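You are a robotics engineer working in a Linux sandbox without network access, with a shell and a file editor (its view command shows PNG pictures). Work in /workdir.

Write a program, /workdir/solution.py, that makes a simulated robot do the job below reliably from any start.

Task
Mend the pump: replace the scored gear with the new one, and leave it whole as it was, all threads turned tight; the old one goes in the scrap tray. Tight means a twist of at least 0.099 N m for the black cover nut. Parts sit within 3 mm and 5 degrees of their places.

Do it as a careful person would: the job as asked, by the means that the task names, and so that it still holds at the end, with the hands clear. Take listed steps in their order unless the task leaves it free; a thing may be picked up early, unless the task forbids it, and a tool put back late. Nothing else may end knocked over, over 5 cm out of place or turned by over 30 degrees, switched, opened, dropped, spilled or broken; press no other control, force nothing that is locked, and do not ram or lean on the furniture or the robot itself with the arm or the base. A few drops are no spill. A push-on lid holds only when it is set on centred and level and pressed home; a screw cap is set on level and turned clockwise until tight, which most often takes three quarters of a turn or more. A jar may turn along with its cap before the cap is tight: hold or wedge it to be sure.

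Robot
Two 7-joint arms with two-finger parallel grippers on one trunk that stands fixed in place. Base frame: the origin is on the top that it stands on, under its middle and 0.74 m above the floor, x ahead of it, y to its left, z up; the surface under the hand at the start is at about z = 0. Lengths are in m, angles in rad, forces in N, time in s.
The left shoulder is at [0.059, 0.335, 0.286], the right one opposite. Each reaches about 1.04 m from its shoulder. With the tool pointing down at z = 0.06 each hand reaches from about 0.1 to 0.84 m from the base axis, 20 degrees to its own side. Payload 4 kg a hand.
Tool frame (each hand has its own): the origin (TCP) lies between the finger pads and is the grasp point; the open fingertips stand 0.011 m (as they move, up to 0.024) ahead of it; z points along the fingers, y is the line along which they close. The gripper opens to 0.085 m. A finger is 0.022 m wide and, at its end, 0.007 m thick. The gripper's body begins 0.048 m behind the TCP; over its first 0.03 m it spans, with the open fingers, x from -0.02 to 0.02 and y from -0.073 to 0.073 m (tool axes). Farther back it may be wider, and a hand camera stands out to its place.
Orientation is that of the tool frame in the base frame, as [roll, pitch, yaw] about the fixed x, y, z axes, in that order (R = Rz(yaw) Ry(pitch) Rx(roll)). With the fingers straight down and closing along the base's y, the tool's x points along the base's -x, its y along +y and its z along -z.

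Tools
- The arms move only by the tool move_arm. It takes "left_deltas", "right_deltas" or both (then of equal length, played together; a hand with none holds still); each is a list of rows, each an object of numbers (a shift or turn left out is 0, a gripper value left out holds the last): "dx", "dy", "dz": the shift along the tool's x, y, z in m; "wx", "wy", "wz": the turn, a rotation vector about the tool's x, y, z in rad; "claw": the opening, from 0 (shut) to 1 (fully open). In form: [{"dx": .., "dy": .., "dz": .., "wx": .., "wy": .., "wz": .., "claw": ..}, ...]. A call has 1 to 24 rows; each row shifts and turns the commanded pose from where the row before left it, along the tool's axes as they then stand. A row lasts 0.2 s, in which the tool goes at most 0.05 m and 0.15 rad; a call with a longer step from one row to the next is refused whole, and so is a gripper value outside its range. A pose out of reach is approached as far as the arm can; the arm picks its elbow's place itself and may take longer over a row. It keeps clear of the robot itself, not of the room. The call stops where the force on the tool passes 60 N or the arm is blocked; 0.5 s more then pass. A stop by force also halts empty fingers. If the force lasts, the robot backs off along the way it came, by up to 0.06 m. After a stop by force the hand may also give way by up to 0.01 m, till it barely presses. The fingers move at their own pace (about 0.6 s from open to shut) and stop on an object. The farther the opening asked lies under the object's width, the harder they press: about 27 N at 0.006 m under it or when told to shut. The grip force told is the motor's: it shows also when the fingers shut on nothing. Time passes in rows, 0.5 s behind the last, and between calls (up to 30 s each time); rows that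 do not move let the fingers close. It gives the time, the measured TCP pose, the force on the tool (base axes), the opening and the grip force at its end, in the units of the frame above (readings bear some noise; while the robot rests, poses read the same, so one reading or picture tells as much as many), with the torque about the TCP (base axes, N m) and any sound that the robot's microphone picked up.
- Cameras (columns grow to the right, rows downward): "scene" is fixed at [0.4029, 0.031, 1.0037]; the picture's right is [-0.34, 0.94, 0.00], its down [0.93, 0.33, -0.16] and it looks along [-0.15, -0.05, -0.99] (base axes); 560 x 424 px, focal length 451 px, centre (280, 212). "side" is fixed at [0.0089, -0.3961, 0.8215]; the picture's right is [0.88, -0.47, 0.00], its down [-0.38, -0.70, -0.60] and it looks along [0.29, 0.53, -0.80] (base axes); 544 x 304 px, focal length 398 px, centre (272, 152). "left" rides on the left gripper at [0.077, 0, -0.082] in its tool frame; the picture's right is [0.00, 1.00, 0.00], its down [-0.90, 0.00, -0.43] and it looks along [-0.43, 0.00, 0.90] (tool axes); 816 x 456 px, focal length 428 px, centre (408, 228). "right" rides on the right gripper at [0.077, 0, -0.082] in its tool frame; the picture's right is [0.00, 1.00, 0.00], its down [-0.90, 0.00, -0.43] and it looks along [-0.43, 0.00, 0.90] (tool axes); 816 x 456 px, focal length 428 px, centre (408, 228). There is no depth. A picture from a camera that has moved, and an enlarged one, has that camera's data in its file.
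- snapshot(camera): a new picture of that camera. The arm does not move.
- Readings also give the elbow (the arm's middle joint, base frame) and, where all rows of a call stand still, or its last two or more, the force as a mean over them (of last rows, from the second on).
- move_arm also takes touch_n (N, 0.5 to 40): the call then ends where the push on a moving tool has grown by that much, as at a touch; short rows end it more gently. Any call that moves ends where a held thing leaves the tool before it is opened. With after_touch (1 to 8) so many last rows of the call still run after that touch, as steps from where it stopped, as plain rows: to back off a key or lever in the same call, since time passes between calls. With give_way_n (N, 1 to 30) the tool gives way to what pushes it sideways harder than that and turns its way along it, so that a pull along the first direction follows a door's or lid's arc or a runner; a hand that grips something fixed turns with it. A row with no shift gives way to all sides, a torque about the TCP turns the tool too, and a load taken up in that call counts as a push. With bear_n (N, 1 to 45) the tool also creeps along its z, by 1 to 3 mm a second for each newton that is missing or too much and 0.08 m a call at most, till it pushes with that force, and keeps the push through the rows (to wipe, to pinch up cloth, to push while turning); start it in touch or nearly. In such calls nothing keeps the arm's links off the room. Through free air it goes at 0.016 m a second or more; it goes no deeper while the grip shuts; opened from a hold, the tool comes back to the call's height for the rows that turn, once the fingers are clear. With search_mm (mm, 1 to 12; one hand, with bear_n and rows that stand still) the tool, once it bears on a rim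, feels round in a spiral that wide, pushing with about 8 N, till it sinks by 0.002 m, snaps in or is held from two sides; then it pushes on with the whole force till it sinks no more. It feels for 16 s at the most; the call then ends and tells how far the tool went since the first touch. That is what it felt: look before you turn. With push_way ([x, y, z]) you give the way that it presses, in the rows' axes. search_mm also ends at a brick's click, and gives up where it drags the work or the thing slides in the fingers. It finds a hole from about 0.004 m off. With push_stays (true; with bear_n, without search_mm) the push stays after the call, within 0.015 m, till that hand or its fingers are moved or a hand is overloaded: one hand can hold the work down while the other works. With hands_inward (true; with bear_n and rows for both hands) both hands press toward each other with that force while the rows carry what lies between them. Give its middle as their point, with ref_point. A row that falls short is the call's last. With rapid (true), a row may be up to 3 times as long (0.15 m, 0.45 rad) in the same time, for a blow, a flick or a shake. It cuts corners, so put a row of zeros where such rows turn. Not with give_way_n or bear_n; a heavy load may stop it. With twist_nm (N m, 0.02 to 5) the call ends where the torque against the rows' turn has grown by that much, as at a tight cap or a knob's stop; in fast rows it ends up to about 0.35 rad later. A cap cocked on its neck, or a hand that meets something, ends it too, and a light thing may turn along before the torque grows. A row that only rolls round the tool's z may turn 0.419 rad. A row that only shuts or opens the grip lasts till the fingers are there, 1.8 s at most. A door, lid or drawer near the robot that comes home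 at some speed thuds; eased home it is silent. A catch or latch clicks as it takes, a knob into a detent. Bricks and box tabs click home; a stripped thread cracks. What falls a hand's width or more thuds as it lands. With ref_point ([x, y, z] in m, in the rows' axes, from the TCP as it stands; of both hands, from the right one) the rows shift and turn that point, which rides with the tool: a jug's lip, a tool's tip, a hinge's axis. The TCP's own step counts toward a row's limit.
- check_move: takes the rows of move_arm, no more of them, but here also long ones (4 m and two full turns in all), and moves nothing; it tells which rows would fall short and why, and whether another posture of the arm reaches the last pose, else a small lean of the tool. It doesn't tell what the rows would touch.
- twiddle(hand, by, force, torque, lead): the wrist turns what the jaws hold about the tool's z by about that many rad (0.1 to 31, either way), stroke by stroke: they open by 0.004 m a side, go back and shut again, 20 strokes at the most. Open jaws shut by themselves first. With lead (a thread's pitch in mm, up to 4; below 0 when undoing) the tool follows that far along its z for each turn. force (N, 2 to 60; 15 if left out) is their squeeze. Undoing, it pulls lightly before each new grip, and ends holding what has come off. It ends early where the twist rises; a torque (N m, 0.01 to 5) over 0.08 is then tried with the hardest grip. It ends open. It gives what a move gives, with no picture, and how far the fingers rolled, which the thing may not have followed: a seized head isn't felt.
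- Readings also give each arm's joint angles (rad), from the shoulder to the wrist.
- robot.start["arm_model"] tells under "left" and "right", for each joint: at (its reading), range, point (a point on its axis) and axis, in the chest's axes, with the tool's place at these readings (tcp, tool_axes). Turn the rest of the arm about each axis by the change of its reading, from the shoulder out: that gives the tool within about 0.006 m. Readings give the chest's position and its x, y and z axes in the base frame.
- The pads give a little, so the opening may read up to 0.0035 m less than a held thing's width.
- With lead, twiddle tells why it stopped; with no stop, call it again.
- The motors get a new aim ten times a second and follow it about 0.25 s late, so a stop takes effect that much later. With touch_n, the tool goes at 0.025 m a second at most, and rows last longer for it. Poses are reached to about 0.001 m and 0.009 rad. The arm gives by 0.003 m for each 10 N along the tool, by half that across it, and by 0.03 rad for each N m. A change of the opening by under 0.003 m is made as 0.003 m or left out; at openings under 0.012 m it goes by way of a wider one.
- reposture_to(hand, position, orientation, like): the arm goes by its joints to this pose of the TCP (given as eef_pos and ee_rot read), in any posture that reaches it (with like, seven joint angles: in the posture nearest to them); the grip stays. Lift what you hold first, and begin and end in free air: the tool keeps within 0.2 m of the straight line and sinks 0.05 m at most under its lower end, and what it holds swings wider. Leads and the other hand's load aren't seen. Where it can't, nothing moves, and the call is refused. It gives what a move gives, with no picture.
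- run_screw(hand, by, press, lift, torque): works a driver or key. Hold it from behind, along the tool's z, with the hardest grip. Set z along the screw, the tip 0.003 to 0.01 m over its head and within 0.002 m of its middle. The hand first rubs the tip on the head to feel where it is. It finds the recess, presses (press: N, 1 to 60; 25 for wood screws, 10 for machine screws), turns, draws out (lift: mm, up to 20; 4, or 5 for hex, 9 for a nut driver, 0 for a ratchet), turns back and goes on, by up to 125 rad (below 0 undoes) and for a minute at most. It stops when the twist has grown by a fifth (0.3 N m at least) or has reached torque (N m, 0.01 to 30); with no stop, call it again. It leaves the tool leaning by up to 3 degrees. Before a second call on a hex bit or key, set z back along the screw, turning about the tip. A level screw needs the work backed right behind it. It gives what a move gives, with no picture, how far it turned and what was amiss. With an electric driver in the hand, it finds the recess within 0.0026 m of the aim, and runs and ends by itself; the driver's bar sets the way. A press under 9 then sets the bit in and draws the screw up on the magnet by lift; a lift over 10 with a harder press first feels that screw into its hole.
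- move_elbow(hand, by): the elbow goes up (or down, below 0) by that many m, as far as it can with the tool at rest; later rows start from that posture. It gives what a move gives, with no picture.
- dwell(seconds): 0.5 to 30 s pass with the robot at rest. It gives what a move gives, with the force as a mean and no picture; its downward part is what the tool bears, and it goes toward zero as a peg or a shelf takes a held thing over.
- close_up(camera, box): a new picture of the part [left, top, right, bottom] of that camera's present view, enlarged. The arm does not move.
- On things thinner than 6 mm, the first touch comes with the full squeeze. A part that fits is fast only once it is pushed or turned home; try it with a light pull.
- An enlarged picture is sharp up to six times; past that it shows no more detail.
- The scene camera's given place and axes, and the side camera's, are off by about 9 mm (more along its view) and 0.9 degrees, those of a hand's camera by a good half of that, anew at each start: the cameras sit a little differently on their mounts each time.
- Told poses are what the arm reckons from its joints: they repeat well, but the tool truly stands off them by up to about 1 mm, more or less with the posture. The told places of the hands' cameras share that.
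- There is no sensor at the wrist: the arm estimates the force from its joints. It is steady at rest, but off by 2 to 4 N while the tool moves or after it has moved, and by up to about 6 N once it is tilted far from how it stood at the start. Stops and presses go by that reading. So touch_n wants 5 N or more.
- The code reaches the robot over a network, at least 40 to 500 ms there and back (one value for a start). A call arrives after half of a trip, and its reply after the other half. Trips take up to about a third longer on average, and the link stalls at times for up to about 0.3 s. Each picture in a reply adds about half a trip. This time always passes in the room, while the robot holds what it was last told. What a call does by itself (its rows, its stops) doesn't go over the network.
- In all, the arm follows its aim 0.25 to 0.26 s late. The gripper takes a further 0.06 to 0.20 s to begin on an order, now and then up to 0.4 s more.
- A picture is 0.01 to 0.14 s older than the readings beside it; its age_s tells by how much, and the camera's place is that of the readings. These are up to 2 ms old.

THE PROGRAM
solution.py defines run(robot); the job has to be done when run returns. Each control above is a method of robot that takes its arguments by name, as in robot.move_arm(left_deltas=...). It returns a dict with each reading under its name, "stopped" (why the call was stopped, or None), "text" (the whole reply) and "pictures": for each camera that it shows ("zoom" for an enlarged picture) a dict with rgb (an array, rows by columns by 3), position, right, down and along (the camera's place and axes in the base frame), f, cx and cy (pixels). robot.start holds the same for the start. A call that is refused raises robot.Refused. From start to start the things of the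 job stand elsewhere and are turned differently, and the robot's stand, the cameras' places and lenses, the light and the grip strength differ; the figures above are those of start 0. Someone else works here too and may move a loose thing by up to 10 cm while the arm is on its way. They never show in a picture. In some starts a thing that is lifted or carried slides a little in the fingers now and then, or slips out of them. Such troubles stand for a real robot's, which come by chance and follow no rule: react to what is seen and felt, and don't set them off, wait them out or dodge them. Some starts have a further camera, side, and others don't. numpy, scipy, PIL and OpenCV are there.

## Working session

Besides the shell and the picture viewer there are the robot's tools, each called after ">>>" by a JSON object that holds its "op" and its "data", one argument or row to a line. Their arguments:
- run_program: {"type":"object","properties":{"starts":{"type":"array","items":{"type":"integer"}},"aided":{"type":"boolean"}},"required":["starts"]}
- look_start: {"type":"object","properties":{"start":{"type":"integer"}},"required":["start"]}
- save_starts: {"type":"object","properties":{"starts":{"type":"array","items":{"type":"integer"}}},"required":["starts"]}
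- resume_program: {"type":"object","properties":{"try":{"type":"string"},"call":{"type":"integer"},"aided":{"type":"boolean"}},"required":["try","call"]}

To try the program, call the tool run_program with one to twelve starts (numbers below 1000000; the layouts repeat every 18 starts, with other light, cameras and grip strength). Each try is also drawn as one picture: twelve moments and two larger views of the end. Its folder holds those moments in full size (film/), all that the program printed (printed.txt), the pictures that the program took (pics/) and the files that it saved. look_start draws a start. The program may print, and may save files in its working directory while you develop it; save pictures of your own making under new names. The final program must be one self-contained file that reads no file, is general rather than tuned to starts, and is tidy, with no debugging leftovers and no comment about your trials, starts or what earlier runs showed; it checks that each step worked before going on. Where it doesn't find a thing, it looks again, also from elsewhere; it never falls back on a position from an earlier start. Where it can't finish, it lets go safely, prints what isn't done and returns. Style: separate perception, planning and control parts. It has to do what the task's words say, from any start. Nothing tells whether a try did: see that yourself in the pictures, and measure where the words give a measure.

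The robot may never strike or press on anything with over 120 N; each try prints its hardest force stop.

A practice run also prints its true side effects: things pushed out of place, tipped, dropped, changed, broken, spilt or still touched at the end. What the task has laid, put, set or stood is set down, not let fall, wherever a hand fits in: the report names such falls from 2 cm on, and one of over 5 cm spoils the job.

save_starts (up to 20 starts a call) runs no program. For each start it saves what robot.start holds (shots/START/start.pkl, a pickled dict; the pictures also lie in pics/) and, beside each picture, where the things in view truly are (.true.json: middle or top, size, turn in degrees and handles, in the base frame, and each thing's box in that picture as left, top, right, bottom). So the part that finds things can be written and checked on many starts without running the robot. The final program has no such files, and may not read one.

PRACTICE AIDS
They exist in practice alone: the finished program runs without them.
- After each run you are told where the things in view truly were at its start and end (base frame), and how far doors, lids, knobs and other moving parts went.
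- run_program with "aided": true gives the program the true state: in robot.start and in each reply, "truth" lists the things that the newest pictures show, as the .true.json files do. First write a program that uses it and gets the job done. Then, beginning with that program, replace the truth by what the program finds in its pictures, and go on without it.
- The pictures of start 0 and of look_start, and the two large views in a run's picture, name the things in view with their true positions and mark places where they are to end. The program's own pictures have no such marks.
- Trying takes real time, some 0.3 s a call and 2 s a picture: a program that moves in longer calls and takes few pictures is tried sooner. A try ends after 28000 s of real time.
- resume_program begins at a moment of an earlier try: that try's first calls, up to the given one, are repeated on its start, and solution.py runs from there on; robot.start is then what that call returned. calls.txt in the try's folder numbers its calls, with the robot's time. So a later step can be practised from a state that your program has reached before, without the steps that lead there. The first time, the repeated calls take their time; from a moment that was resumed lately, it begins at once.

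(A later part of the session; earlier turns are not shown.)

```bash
    if not part.fallen:
        return [part.pose @ upright(grip.tips, yaw) @ grip.leaning(lean) for yaw in grip.yaws]
    x, y, _ = part.pose[:3, 2 if tilt_of(part.pose) < 160 * DEG else 1]
    tips = (*carry(part.pose, grip.tips)[:2], part.shape.lowest(part.pose) + 0.14 * grip.width)
    return [upright(tips, math.atan2(y, x) + yaw) @ grip.leaning(lean)
            for yaw in grip.yaws if lean * math.cos(yaw) >= 0]


def hand_on_nut(reach, nut, twist):
    """The pose of the hand on a nut's flats that is nearest to this twist of the wrist."""
    return min(hands_on(nut), key=lambda hand: abs(reach.twist(hand) - twist))


def rolled(part, grasp):
    """The pose of a fallen part on the floor once the hand that holds it has rolled it toward upright."""
    lean = min(ROLL_LEANS) if inverse(grasp)[0, 2] > 0 else max(ROLL_LEANS)
    T = part.grip.leaning(lean) @ inverse(grasp)
    return shifted(T, max(-part.shape.lowest(T), 1 * MM) * Z)


def viewpoint(point, yaw, height):
    """A pose of the hand at this height from which its camera sees a point past whatever the hand holds."""
    ahead = 0.077 - (height + 0.082 - point[2]) * math.tan(11 * DEG)
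    return upright((*point[:2], height), yaw) @ pose(-ahead * X)


class Reach:
    """What one arm can reach, and the ways there."""

    NEAREST, FARTHEST, MOST_TWIST = 0.255, 0.715, 150 * DEG

    def __init__(self, start, name):
        model = start["arm_model"][name]
        self.shoulder = np.add(model["point"][1], start["chest position"])
        self.wrist = length(np.subtract(model["tcp"], model["point"][5])) * Z
        self.side = math.copysign(1, self.shoulder[1])

    def bearing(self, hand):
        x, y, _ = carry(hand, self.wrist) - self.shoulder
        return math.atan2(y, x)

    def twist(self, hand):
        """How far the last joint is from the middle of its range when the elbow is up."""
        return wrap(yaw_of(hand) - self.bearing(hand))

    def allows(self, hand):
        """Whether the hand can take a pose, and come down to it from above."""
        return all(self.NEAREST < length(carry(T, self.wrist) - self.shoulder) < self.FARTHEST
                   and abs(self.twist(T)) < self.MOST_TWIST for T in (hand, at_height(hand, CARRY_HEIGHT + 0.055)))

    def untwisted(self, position):
        return upright(position, self.bearing(pose(position)))

    def lookouts(self):
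        """Poses from which the camera looks straight down on the whole bench, each well apart from the last."""
        return [pose((x, self.side * y, 0.36), 0.445 * Y) @ pose(turn=math.pi * Z)
                for x, y in ((0.33, 0.0), (0.4, 0.13), (0.27, -0.07), (0.28, 0.11), (0.38, -0.03), (0.33, 0.14))]

    def elbow_up(self, hand):
        """Joint angles near those with which the arm holds an untwisted hand with its elbow up."""
        return [-self.side * self.bearing(hand), 0.3, 0.0, 1.3, 0.0, 1.5, 0.0]

    def swing(self, hand, elbow):
        """How far the elbow has swung out of the upright plane through shoulder and wrist."""
        return abs(carry(upright((0, 0, 0), -self.bearing(hand)), elbow - self.shoulder)[1])

    def path(self, start, end, pace):
        """Poses along a straight line, at most `pace` apart; the wrist turns the way that its range allows."""
        first, last = (upright(T[:3, 3], yaw_of(T)) for T in (start, end))
        leans = inverse(first) @ start, inverse(last) @ end
        turn = self.twist(end) - self.twist(start) + wrap(self.bearing(end) - self.bearing(start))
        shift = end[:3, 3] - start[:3, 3]
        count = max(1, math.ceil(length(shift) / pace), math.ceil((abs(turn) + apart(*leans)[1]) / 0.14))
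        return [upright(start[:3, 3] + share * shift, yaw_of(start) + share * turn) @ blend(*leans, share)
                for share in np.arange(1, count + 1) / count]


class Planner:
    """Chooses arms, grasps and places for the things of a scene."""

    def __init__(self, scene):
        self.scene = scene

    def is_clear(self, hand, part, host):
        """Whether a hand with open jaws, round a part that sits on this host, touches nothing else."""
        scene = self.scene
        if host is scene.pump:
            x, y, _ = (inverse(upright(hand[:3, 3], yaw_of(hand))) @ host.pose @ in_pump(DRIVE, PUMP_TOP))[:3, 3]
            return part.grip is not GEAR_GRIP or abs(x) > 27 * MM or abs(y) > 50 * MM
        points = carry(hand, hand_points(part.grip.opening))
        if np.any(scene.bench.heights[scene.bench.cells(points)] > np.maximum(points[:, 2], 35 * MM)):
            return False
        return not any(other.shape.contains(carry(inverse(other.pose), points) / MM).any()
                       for other in scene.things if other is not part)

    def best_hand(self, arm, part, host, hands, twist):
        """Of these poses of the hand, the clear one within reach whose twist is nearest to this; or None."""
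        hands = sorted(hands, key=lambda hand: abs(arm.reach.twist(hand) - twist))
        return next((hand for hand in hands if arm.reach.allows(hand) and self.is_clear(hand, part, host)), None)

    def goals(self, arm, part, grasp, seat):
        """The poses that would do for a part, in groups: the best group first."""
        if seat.host:
            places = [seat.host.pose @ place for place in seat.places]
        else:
            room = self.spare_room(part)
            places = [place for place in seat.places if room[self.scene.bench.cells(place[:3, 3])] > 0]
        for place in places:
            if part.fallen:
                yield [T @ rolled(part, grasp) for T in turns_of(place, 20 * DEG) if self.can_roll(arm, part, T)]
            else:
                yield turns_of(place, part.shape.period)

    def can_roll(self, arm, part, place):
        """Whether the hand can lean fully both ways at a place."""
        hands = (place @ part.grip.leaning(lean) for lean in (min(ROLL_LEANS), max(ROLL_LEANS)))
        return all(arm.reach.allows(hand) and self.is_clear(hand, part, None) for hand in hands)

    def goal(self, arm, part, grasp, seat):
        """The pose that an arm best takes a part to when it holds it in this way, or None."""
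        for group in self.goals(arm, part, grasp, seat):
            hand = self.best_hand(arm, part, seat.host, [goal @ grasp for goal in group], seat.twist)
            if hand is not None:
                return hand @ inverse(grasp)
        return None

    def grasp(self, arms, part, seat=None, twist=0.0):
        """The first of these arms that can take a part and bring it to its seat, and its hand's pose on the part."""
        for lean, arm in itertools.product(part.grip.leans, arms):
            hand = self.best_hand(arm, part, part.host, hands_on(part, lean), twist)
            if hand is not None and (not seat or self.goal(arm, part, inverse(part.pose) @ hand, seat) is not None):
                return arm, hand
        raise Setback(f"no hand gets at both the {part.name} and its place")

    def spare_room(self, part):
        """For every cell of the bench: how much more bare mat there is than a part and the fingers need."""
        scene = self.scene
        obstacles = [other.corners(0) for other in scene.parts if other is not part and other.host is None]
        if part is not scene.cover and scene.cover.host is scene.pump:
            obstacles += [carry(T, scene.cover.outline(0)) for T in self.parking_seat(scene.cover).places[:1]]
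        outline = carry(upright((0, 0, 0), yaw_of(scene.pump.pose)), part.outline(0))
        return scene.bench.room(outline, obstacles) - (6 * MM if part is scene.cover else 20 * MM)

    def parking_seat(self, part):
        """Places on the bare mat: those that are near the pump and have plenty of room first."""
        pump, places, room = self.scene.pump.pose, self.scene.bench.places, self.spare_room(part)
        plenty = 9 * MM if part is self.scene.cover else 30 * MM if part.fallen else 16 * MM
        distance = np.linalg.norm(places[..., :2] - pump[:2, 3], axis=2)
        score = np.where((room > 3 * MM) & (places[..., 0] > 0.2), 1 + 6 * np.minimum(room, plenty) - distance, 0)
        return Seat(None, tuple(upright(places[cell], yaw_of(pump)) for cell in peaks(score, places, 0.03, 40)))

    def tray_seat(self):
        places = sorted(grid((0.025, 0.04), 0.025), key=length)
        return Seat(self.scene.tray, tuple(pose((*place, TRAY_FLOOR * MM)) for place in places))

    def gear_seat(self):
        """The idler's pocket, with the teeth turned so as to fit between those of the drive gear."""
        place = in_pump(IDLER, POCKET_FLOOR) @ pose(turn=(TOOTH / 2 - yaw_of(self.scene.drive.place)) * Z)
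        return Seat(self.scene.pump, (place,), (BODY_TOP - POCKET_FLOOR) * MM)

    def cover_seat(self):
        return Seat(self.scene.pump, (in_pump((0, 0), BODY_TOP),), (PUMP_TOP - BODY_TOP) * MM)

    def nut_seat(self, stud):
        return Seat(self.scene.pump, (in_pump(stud, THREAD_TOP),), (STUD_TOP - THREAD_TOP) * MM, STROKE / 2)
E
python - <<'E'
def sub(f,a,b):
    s=open(f).read(); assert s.count(a)==1,(f,a,s.count(a)); open(f,'w').write(s.replace(a,b))
F='/workdir/src/f_control.py'
sub(F,'''        reply = getattr(self.robot, control)(**arguments)
        self.read(reply)
''','''        try:
            reply = getattr(self.robot, control)(**arguments)
        except self.robot.Refused as why:
            self.aim = self.pose
            raise Setback(f"the robot refused {control}: {why}") from why
        self.read(reply)
''')
sub(F,'''            try:
                self.call("move_elbow", hand=self.name, by=0.3)
            except self.robot.Refused:
                pass
''','''            with contextlib.suppress(Setback):
                self.call("move_elbow", hand=self.name, by=0.3)
''')
sub('/workdir/src/a_geometry.py','import functools\n','import contextlib\nimport functools\n')
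s=open(F).read();a=s.index('    def search(self, *things):')
s=s[:a]+'''    def search(self, *things):
        """Looks for things from high above, from one place after another, and maps the bench."""
        arm, scene = self.arm, self.scene
        searches, views = [Search(scene, thing) for thing in things], []
        arm.rise()
        arm.set_jaws(WIDEST)
        for lookout in arm.reach.lookouts():
            arm.travel(lookout)
            views.append(arm.camera.view())
            searches = [search for search in searches if not search.finds(arm.camera, views[-1])]
            if not searches:
                arm.set_jaws(NUT_GRIP.opening)
                for view in (*views, arm.camera.view()):
                    scene.bench.survey(view, [thing.corners(8 * MM) for thing in scene.things])
                return
        raise Trouble(f"the {searches[0].thing.name} is nowhere to be seen")

    def reach_for(self, part, seat=None, twist=0.0):
        """Brings open jaws round a part; gives the pose for the hand to shut in."""
        arm, hand = self.planner.grasp(sorted(self.arms, key=lambda arm: arm is not self.arm), part, seat, twist)
        self.use(arm)
        arm.rise()
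        arm.set_jaws(part.grip.opening)
        arm.travel(hand)
        self.scene.confirm(arm.camera, part.host, part)
        _, hand = self.planner.grasp([arm], part, seat, twist)
        if apart(arm.pose, hand)[1] > 20 * DEG:
            arm.travel(hand)
        grasp = inverse(part.pose) @ hand
        top = max(part.corners(0)[:, 2].max(), STUD_TOP * MM if part.host is self.scene.pump else 0)
        arm.go(at_height(hand, top + 0.031), pace=0.02)
        self.scene.confirm(arm.camera, part)
        if arm.feel(part.pose @ grasp, 8):
            raise Setback(f"the fingers met something on their way to the {part.name}")
        return part.pose @ grasp

    def pick_up(self, part, seat):
        """Takes a part, unless it is held already, and draws it clear of the pump if it is in or on it."""
        if self.arm.load is not part:
            hand = self.reach_for(part, seat)
            self.arm.shut(part, first=self.arm.way_to(hand))
            self.take_hold(part)
            if part.pose[2, 3] > TRAY_RIM * MM and self.arm.slide((PUMP_TOP + 3) * MM - part.pose[2, 3], 25):
                self.let_go(*part.former)
                raise Setback(f"the {part.name} does not come out")

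    def take(self, part, seat):
        """Picks a part up; one that has fallen over is first rolled back onto its foot."""
        for _ in range(ATTEMPTS):
            if not part.fallen:
                return self.pick_up(part, seat)
            self.pick_up(part, self.planner.parking_seat(part))
            self.lay_down()
            self.search(part)
        raise Trouble(f"the {part.name} can't be stood up")

    def take_hold(self, part):
        part.former = part.pose, part.host
        self.scene.move(part, part.pose, self.arm)
        self.arm.load = part

    def goal(self, seat):
        """The pose that the held part is to take on its seat."""
        part = self.arm.load
        goal = self.planner.goal(self.arm, part, inverse(part.place), seat)
        if goal is None:
            raise Setback(f"there is no place within reach for the {part.name}")
        return goal

    def hover(self, seat):
        """Carries the held part to above its seat and sees that this is there and free; gives the part's goal."""
        arm, part, scene = self.arm, self.arm.load, self.scene
        goal = self.goal(seat)
        for _ in range(ATTEMPTS):
            arm.travel(goal @ inverse(part.place))
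            if seat.host:
                scene.look_at_load(arm)
                scene.confirm(arm.camera, seat.host)
            else:
                scene.bench.update(arm.camera.view())
            last, goal = goal, self.goal(seat)
            if apart(last, goal)[0] < 8 * MM and apart(last, goal)[1] < 45 * DEG:
                return goal
        raise Setback(f"no place stays free for the {part.name}")

    def set_down(self, seat):
        """Lowers the held part until it rests on its seat; gives its pose there."""
        arm, part = self.arm, self.arm.load
        goal = self.hover(seat)
        mouth = shifted(goal, seat.depth * Z)
        arm.go(shifted(mouth, (16 if seat.host else 22) * MM * Z) @ inverse(part.place), pace=0.015)
        self.scene.look_at_load(arm)
        met = False
        if seat.depth:
            self.line_up(mouth)
        else:
            met = arm.feel(shifted(goal, 4 * MM * Z) @ inverse(part.place), 8)
        for height, pace in ((4 * MM, 3 * MM), (-2.5 * MM, 1.5 * MM)):
            drop = part.pose[2, 3] - goal[2, 3] - height
            met = met or (drop > 1 * MM and arm.slide(-drop, 7, pace))
        if part.pose[2, 3] - goal[2, 3] > 2 * MM:
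            raise Setback(f"the {part.name} stopped short of its place")
        return goal

    def line_up(self, mouth):
        """Brings the held part down to just above a pose, in short steps that each put its miss right."""
        arm, part = self.arm, self.arm.load
        for gap in (10, 7, 5, 4, 3, 2.5, 2):
            arm.go(shifted(mouth, gap * MM * Z) @ inverse(part.place))
            miss = inverse(mouth) @ part.pose
            if gap <= 5 and length(miss[:2, 3]) < 0.35 * MM and length(turn_of(miss)) < 0.012:
                return

    def let_go(self, resting, host):
        part, self.arm.load = self.arm.load, None
        self.scene.move(part, resting, host)
        self.arm.set_jaws(part.grip.opening)
        self.arm.rise()

    def lay_down(self):
        """Lays the held part on the mat by touch, however it sits in the fingers."""
        arm, part = self.arm, self.arm.load
        goal = self.hover(self.planner.parking_seat(part))
        arm.go(shifted(goal, 22 * MM * Z) @ inverse(part.place), pace=0.015)
        arm.slide(-24 * MM, 7, 2 * MM)
        self.let_go(goal, None)

    def deliver(self, part, seat):
        """Takes a part to its seat, lets go of it and sees that it is there."""
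        self.take(part, seat)
        self.let_go(self.set_down(seat), seat.host)
        self.scene.confirm(self.arm.camera, part.host, part)

    def recover(self, setback, afresh):
        """Gets the hand clear after a setback and finds what is missing. To begin afresh, it lays its load down."""
        arm, scene = self.arm, self.scene
        if isinstance(setback, Slip):
            scene.move(setback.part, *setback.part.former)
        if not arm.load and arm.squeeze > 5:
            arm.set_jaws(np.clip(arm.opening + 8 * MM, NUT_GRIP.opening, WIDEST))
        arm.rise()
        lost = [setback.thing] if isinstance(setback, Missing) else [scene.pump, scene.tray] if afresh else []
        if lost and arm.load:
            lost.append(arm.load)
            self.lay_down()
        if lost:
            self.search(*lost)
'''
open(F,'w').write(s)
E
cat > src/g_job.py <<'E'


# ======================================================================================
# The job
# ======================================================================================

TIGHT = 0.099


class Job:
    """The steps of the repair. Each starts from what the scene holds, so it can be taken up again."""

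    def __init__(self, robot):
        self.scene = Scene()
        self.planner = Planner(self.scene)
        self.hands = Hands(robot, self.scene, self.planner)

    def steps(self):
        def for_each_nut(words, action):
            return [(words.format(nut.name), functools.partial(action, nut, stud))
                    for nut, stud in zip(self.scene.nuts, STUDS)]

        return [("looking over the bench", self.prepare),
                *for_each_nut("taking off the {}", self.take_off_nut),
                ("taking off the cover", self.take_off_cover),
                ("scrapping the scored gear", self.scrap_old_gear),
                ("fitting the new gear", self.fit_new_gear),
                ("putting the cover back", self.put_on_cover),
                *for_each_nut("putting the {} back", self.put_on_nut),
                *for_each_nut("tightening the {}", self.tighten),
                ("checking the work", self.check_work)]

    def attempt(self, step):
        """Does a step, and takes it up again after each setback."""
        setback = None
        for count in range(ATTEMPTS):
            try:
                if setback:
                    self.hands.recover(setback, afresh=count % 3 == 0)
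                return step()
            except Setback as why:
                print(f"Setback: {why}.")
                setback = why
        raise Trouble(setback)

    def prepare(self):
        self.hands.get_ready()
        self.hands.search(self.scene.pump, self.scene.tray, self.scene.new_gear)

    def take_off_nut(self, nut, stud):
        if nut.host is self.scene.pump:
            self.unscrew(nut, stud)
        self.hands.deliver(nut, self.planner.parking_seat(nut))

    def take_off_cover(self):
        self.hands.deliver(self.scene.cover, self.planner.parking_seat(self.scene.cover))

    def scrap_old_gear(self):
        self.hands.deliver(self.scene.old_gear, self.planner.tray_seat())

    def fit_new_gear(self):
        """Takes the new gear, sees how the drive gear's teeth stand, and lowers it between them."""
        hands, drive, gear = self.hands, self.scene.drive, self.scene.new_gear
        hands.take(gear, self.planner.gear_seat())
        arm, hand = hands.arm, hands.goal(self.planner.gear_seat()) @ inverse(gear.place)
        arm.travel(viewpoint(carry(drive.pose, drive.shape.face * MM * Z), yaw_of(hand), CARRY_HEIGHT + arm.lowest()))
        self.scene.confirm(arm.camera, self.scene.pump)
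        if not self.scene.look_at(arm.camera, drive):
            raise Setback("the drive gear's teeth can't be made out")
        hands.deliver(gear, self.planner.gear_seat())

    def put_on_cover(self):
        self.hands.deliver(self.scene.cover, self.planner.cover_seat())

    def put_on_nut(self, nut, stud):
        """Sets a nut on its stud and runs it down, with a light grip, to just short of the cover."""
        hands, seat = self.hands, self.planner.nut_seat(stud)
        if nut.host is self.scene.pump:
            hands.reach_for(nut, twist=STROKE / 2)
        else:
            hands.take(nut, seat)
            goal = hands.set_down(seat)
            hands.arm.load = None
            nut.put(goal, self.scene.pump)
            self.stroke(nut, -STROKE)
        for _ in range(16):
            squaring = self.regrip(nut, stud, STROKE / 2)
            left = (nut.place[2, 3] / MM - COVER_TOP) / PITCH * 2 * math.pi - 0.6
            if left < 0.3:
                return
            hands.arm.shut(nut, 12 * MM, squaring)
            self.stroke(nut, -min(left, STROKE))
        raise Trouble(f"the {nut.name} does not go down its thread")

    def tighten(self, nut, stud):
        """Turns a nut until it sits on the cover and no longer yields to a twist well over the one asked for."""
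        if nut.host is not self.scene.pump:
            self.put_on_nut(nut, stud)
        self.hands.reach_for(nut, twist=30 * DEG)
        arm = self.hands.arm
        firm = float(np.clip(0.0058 * arm.strength, 1.1 * TIGHT, 1.6 * TIGHT))
        squaring = self.regrip(nut, stud, 30 * DEG)
        for torque in (firm,) * 8 + (1.1 * TIGHT,) * 3:
            arm.run(squaring)
            before = yaw_of(nut.pose)
            held = arm.twiddle(2.0, torque)
            if held:
                nut.place[2, 3] = COVER_TOP * MM
            nut.put(upright(nut.pose[:3, 3], yaw_of(arm.pose)), self.scene.pump)
            squaring = self.regrip(nut, stud, 30 * DEG)
            turned = abs(wrap(yaw_of(nut.pose) - before, FLAT))
            if held and turned < 4 * DEG and nut.place[2, 3] < (COVER_TOP + 2.5) * MM:
                return print(f"The {nut.name} is tight: it stands firm against {torque:.3f} N m.")
        raise Trouble(f"the {nut.name} does not get tight")

    def check_work(self):
        """Sees from above that the cover and the nuts are on the pump and the scored gear is in the tray."""
        scene = self.scene
        self.hands.search(scene.pump, scene.tray)
        scene.confirm(self.hands.arm.camera, scene.cover, *scene.nuts, scene.old_gear)
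        for part in (scene.new_gear, scene.cover, *scene.nuts):
            if part.host is not scene.pump:
                raise Trouble(f"the {part.name} is not on the pump")
        if scene.old_gear.host is not scene.tray:
            self.scrap_old_gear()

    def unscrew(self, nut, stud):
        """Turns a nut off its stud, stroke by stroke; it ends holding it."""
        self.hands.reach_for(nut, twist=-STROKE / 2)
        arm = self.hands.arm
        for count in range(16):
            arm.shut(nut, first=self.regrip(nut, stud, -STROKE / 2))
            if count == 0:
                self.stroke(nut, FLAT / 2)
                if arm.opening > nut.grip.width + 0.8 * MM:
                    raise Setback(f"the jaws slip round the {nut.name}")
            self.stroke(nut, STROKE - (FLAT / 2 if count == 0 else 0))
            if nut.place[2, 3] > (THREAD_TOP + 0.3) * MM:
                held = inverse(arm.pose) @ nut.pose
                if not arm.slide(7 * MM, 8, pace=2 * MM):
                    nut.place[2, 3] = THREAD_TOP * MM
                    self.hands.take_hold(nut)
                    nut.place = held
                    return
        raise Trouble(f"the {nut.name} does not come off")

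    def stroke(self, nut, angle):
        arm = self.hands.arm
        arm.run(arm.screw(nut, angle), rapid=True)
        nut.put(nut.pose @ along_thread(angle), self.scene.pump)

    def regrip(self, nut, stud, twist):
        """Opens the jaws, winds the wrist to about this twist and looks; gives the steps that square them to the nut."""
        arm = self.hands.arm
        arm.wind_to(hand_on_nut(arm.reach, nut, twist), nut.grip.opening)
        self.scene.look_at_nut(arm.camera, nut, stud)
        return arm.way_to(hand_on_nut(arm.reach, nut, arm.reach.twist(arm.aim)))

    def withdraw(self):
        """Lays down what is still held, and takes the hand out of the way."""
        hands = self.hands
        hands.recover(None, afresh=False)
        if hands.arm.load:
            hands.lay_down()
        hands.arm.travel(hands.arm.rest)


def run(robot):
    job = Job(robot)
    steps = job.steps()
    try:
        while steps:
            job.attempt(steps[0][1])
            steps.pop(0)
        print("The pump is mended.")
    except Trouble as why:
        print(f"Stopped: {why}. Not done: {', '.join(name for name, _ in steps)}.")
    try:
        job.attempt(job.withdraw)
    except Trouble as why:
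        print(f"The hands are not clear: {why}.")
E
python tools/build.py final; awk 'length>120' solution.py
```

```text
1740 lines
    return upright((0, 0, 0), side * math.pi) @ pose((0, -opening / 2 - 0.12 * MM, -fingertip(opening)), -X * math.pi / 2)
        foreign = self._without(~self.bare & (red - blue < 0.45), [on_ray(view.camera[:3, 3], body, 0) for body in known])
        return [self.aim @ axis @ along_thread(share * angle) @ inverse(axis) for share in np.arange(1, count + 1) / count]
        """Opens the jaws, winds the wrist to about this twist and looks; gives the steps that square them to the nut."""
```

```bash
cd /workdir && ls && ls src tools && wc -l src/*.py solution.py
```

```text
pics
runs
shots
solution.py
src
src_019
start0
tools
view
src:
a_geometry.py
b_edges.py
c_models.py
d_seeing.py
e_planning.py
f_control.py
g_job.py

tools:
ba.py
build.py
dev.py
devtail.py
explore13.py
fits.py
lg.sh
lib0.py
lib1.py
mont.py
pads0.py
rect.py
rep.py
shapes0.py
shapes1.py
sup.py
t1.py
t10.py
t11.py
t2.py
t3.py
t4.py
t5.py
t6.py
t7.py
t8.py
t9.py
   126 src/a_geometry.py
   356 src/b_edges.py
   175 src/c_models.py
   363 src/d_seeing.py
   205 src/e_planning.py
   333 src/f_control.py
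   181 src/g_job.py
  1739 solution.py
  3478 total
```

```bash
cd /workdir && cat tools/devtail.py && cat tools/build.py
```

```text
# ---- development tail (never part of the final file) ----
import pickle, base64, time, traceback
LOG = open('log.txt', 'a', buffering=1)
np.set_printoptions(precision=2, suppress=True, linewidth=200)
CALL = [0, 0.0, 0]; FITS = []; JOB = []
def log(*a): print(CALL[0], '%.0fs' % CALL[1], *a, file=LOG)
def fmt(T): return '(%.1f %.1f %.1f) y%.1f t%.1f' % (*(T[:3, 3] * 1e3), yaw_of(T) / DEG, tilt_of(T) / DEG)
TRUTH = []
class Proxy:
    def __init__(self, robot): self.real = robot; self.start = robot.start; self.Refused = robot.Refused
    def __getattr__(self, control):
        def f(**k):
            try: r = getattr(self.real, control)(**k)
            except self.Refused as e:
                log('REFUSED', control, e); raise
            CALL[0] += 1; CALL[1] = r.get('time', CALL[1])
            if control in ('snapshot', 'close_up'): CALL[2] += 1
            if 'truth' in r: TRUTH[:] = r['truth']
            return r
        return f
_call = Arm.call
def call(self, control, **k):
    r = _call(self, control, **k); n = self.name
    rows = k.get(n + '_deltas', ())
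    snd = [l for l in r['text'].split('\n') if l.startswith(('sound', 'fingers rolled', 'note', 'short'))]
    log(' ', n[0], control[:4], len(rows), ' '.join('%s %.3g' % (a[:3], b) for a, b in k.items() if a in ('touch_n', 'torque')), fmt(self.pose), 'err', np.round((self.pose[:3, 3] - self.aim[:3, 3]) * 1e3, 1), np.round(turn_of(self.pose @ inverse(self.aim)) * 1e3).astype(int),
        'w %.1f ff %.0f' % (self.opening * 1e3, self.squeeze), 'F', np.round(r[n + '_wrist_force']).astype(int), 'q', np.round(np.array(r[n + '_joint angles'])[[2, 6]], 1), ('STOP ' + r['stopped'][:95]) if r['stopped'] else '', snd or '')
    return r
Arm.call = call
_view = View.__init__
def view(self, picture, camera):
    _view(self, picture, camera); self.n = CALL[2]; self.hidden = []
    self.told = np.eye(4); self.told[:3] = np.column_stack([picture[key] for key in ("right", "down", "along", "position")])
View.__init__ = view
_hide = View.hide
def hide(self, points): _hide(self, points); self.hidden.append(cv2.convexHull(np.round(self.pixels(points)).astype(np.int32)))
View.hide = hide
def shapekey(s):
    for k in ('pump_shape(True)', 'pump_shape(False)', 'cover_shape()', 'gear_shape()', 'gear_shape(True)', 'gear_shape(True, PUMP_TOP - POCKET_FLOOR)', 'nut_shape()', 'tray_shape()'):
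        if eval(k) is s: return k
def near_truth(T, key):
    word = {'pump': 'pump body', 'cove': 'cover', 'gear': 'gear', 'nut_': 'nut', 'tray': 'tray'}[key[:4]]
    c = [t for t in TRUTH if t['name'].endswith(word) and 'centre' in t]
    if not c: return ''
    t = min(c, key=lambda t: length(np.array(t['centre'][:2]) - T[:2, 3]))
    return 'TRUE %s %s %s' % (np.array(t['centre']) * 1e3, t.get('yaw'), t.get('tilt'))
_locate = locate
def locate(shape, view, frame, spans, spread, within=np.eye(4), tries=3):
    t = time.process_time(); T, s = _locate(shape, view, frame, spans, spread, within, tries); key = shapekey(shape); E = frame @ within
    log('   fit#%d' % view.n, key.replace('_shape', '')[:11], fmt(T), 'sup %.2f' % s, 'n', len(sighted(shape, view, inverse(view.camera) @ T)[0]), 'mv', np.round((T[:3, 3] - E[:3, 3]) * 1e3, 1), '%.1f' % (wrap(yaw_of(T) - yaw_of(E)) / DEG), near_truth(T, key))
    FITS.append(dict(n=view.n, key=key, camera=view.camera, told=view.told, f=view.f, centre=view.centre, hidden=view.hidden, frame=frame, spans=spans, spread=spread, within=within, T=T, s=s, hand=JOB[0].hands.arm.pose, arm=JOB[0].hands.arm.name, load=JOB[0].hands.arm.load and JOB[0].hands.arm.load.name))
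    return T, s
_fit_mount = Camera.fit_mount
def fit_mount(self, p):
    ok = _fit_mount(self, p); d = inverse(self.told_mount) @ self.mount; log('MOUNT', ok, d[:3, 3] * 1e3, turn_of(d) * 1e3); return ok
Camera.fit_mount = fit_mount
_ho = height_over
def height_over(*a):
    h = _ho(*a); log('   height %.2f' % (h * 1e3)); return h
_si = Setback.__init__
def si(self, *a): Exception.__init__(self, *a); log('SETBACK', *a)
Setback.__init__ = si
def things(job): sc = job.scene; return [sc.pump, sc.tray, sc.drive, *sc.parts]
def get_state(job):
    b = job.scene.bench
    return dict(arm=job.hands.arm.name, arms={a.name: dict(aim=a.aim, rest=a.rest, strength=a.strength, mount=a.camera.mount, told=a.camera.told_mount, f=a.camera.whole.f, load=a.load and a.load.name) for a in job.hands.arms},
                things={t.name: (t.host and t.host.name, t.place, shapekey(t.shape)) for t in things(job)}, former={t.name: (t.former[0], t.former[1] and t.former[1].name) for t in things(job) if t.former}, bench=(np.packbits(b.bare) if b.bare is not None else None, b.mat), call=CALL[0])
def set_state(job, s):
    names = {t.name: t for t in things(job) + job.hands.arms}; job.hands.arm = names[s['arm']]; CALL[0] = s['call']; b = job.scene.bench
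    for a in job.hands.arms:
        d = s['arms'][a.name]; a.aim = d['aim']; a.rest = d['rest']; a.camera.mount = d['mount']; a.camera.told_mount = d['told']; a.load = names.get(d['load']); a.strength = d.get('strength', 25)
    for n, (h, p, k) in s['things'].items(): names[n].host = names.get(h); names[n].place = p; names[n].shape = eval(k)
    for n, (p, h) in s.get('former', {}).items(): names[n].former = p, names.get(h)
    if s['bench'][0] is not None:
        v = job.hands.arm.camera.whole; _, c, b.places = v.plan(0, Bench.CELL); b.bare = np.unpackbits(s['bench'][0])[:c.size].reshape(c.shape) > 0; b.mat = s['bench'][1]
RESUME = None; UNTIL = None; ONLY = None
#OPTIONS
_init = Job.__init__
NOW = [0]
_recover = Hands.recover
def recover(self, setback):
    s = get_state(JOB[0]); s.update(step=NOW[0], arm_model=JOB[0].model[0], chest=JOB[0].model[1], setback=getattr(setback, 'part', None) and setback.part.name)
    pickle.dump(s, open('stateS%d.pkl' % CALL[0], 'wb')); return _recover(self, setback)
Hands.recover = recover
def init(self, robot):
    self.pending = None
    if RESUME:
        s = pickle.loads(base64.b64decode(RESUME)); real = robot.start
        r = robot
        if 'left_eef_pos' not in real: real = robot.real.dwell(seconds=0.5); s['call'] += 1
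        r.start = dict(real, arm_model=s['arm_model'], pictures={n: dict(rgb=np.zeros((456, 816, 3)), f=d['f'], cx=408., cy=228., right=X, down=Y, along=Z, position=Z) for n, d in s['arms'].items()})
        r.start.setdefault('chest position', s['chest']); _init(self, r); set_state(self, s); self.first = s['step']
        if 'setback' in s: self.pending = Slip([t for t in things(self) if t.name == s['setback']][0]) if s['setback'] else Setback('resumed')
        self.model = s['arm_model'], s['chest']
    else:
        _init(self, robot); self.first = 0; self.model = robot.start['arm_model'], robot.start['chest position']
    JOB.append(self)
Job.__init__ = init
_steps = Job.steps
def steps(self):
    def wrapped(k, name, f):
        def g():
            log('STEP', k, name); NOW[0] = k
            if self.pending: p, self.pending = self.pending, None; raise p
            s = get_state(self); s.update(step=k, arm_model=self.model[0], chest=self.model[1])
            if not os.path.exists('state%d.pkl' % k): pickle.dump(s, open('state%d.pkl' % k, 'wb'))
            f()
        return g
    return [(name, wrapped(k, name, f)) for k, (name, f) in enumerate(_steps(self)) if self.first <= k < (UNTIL or 99) and (not ONLY or k in ONLY)]
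Job.steps = steps
import os
_run = run
def run(robot):
    try: _run(Proxy(robot))
    except Exception: print(traceback.format_exc()[-500:]); log(traceback.format_exc())
    finally: pickle.dump(FITS, open('fits.pkl', 'wb'))
"""build.py final | dev [resume=RUN:STEP] [until=N] [only=a,b] [extra=file]"""
import sys,glob,base64,pickle
s=''.join(open(f).read().rstrip('\n')+'\n' for f in sorted(glob.glob('/workdir/src/[a-z]_*.py')))
if sys.argv[1]=='dev':
    o=dict(a.split('=') for a in sys.argv[2:]);opt=''
    if 'resume' in o:
        r,k=o['resume'].split(':');b=open(f'/workdir/runs/{r}/state{k}.pkl','rb').read();opt+='RESUME = %r\n'%base64.b64encode(b);print('resume call',pickle.loads(b)['call'])
    if 'until' in o: opt+='UNTIL = %s\n'%o['until']
    if 'only' in o: opt+='ONLY = [%s]\n'%o['only']
    s+=open('/workdir/tools/devtail.py').read().replace('#OPTIONS',opt)
    if 'extra' in o: s+=open(o['extra']).read()
open('/workdir/solution.py','w').write(s);compile(s,'solution.py','exec');print(len(s.split('\n')),'lines')
```

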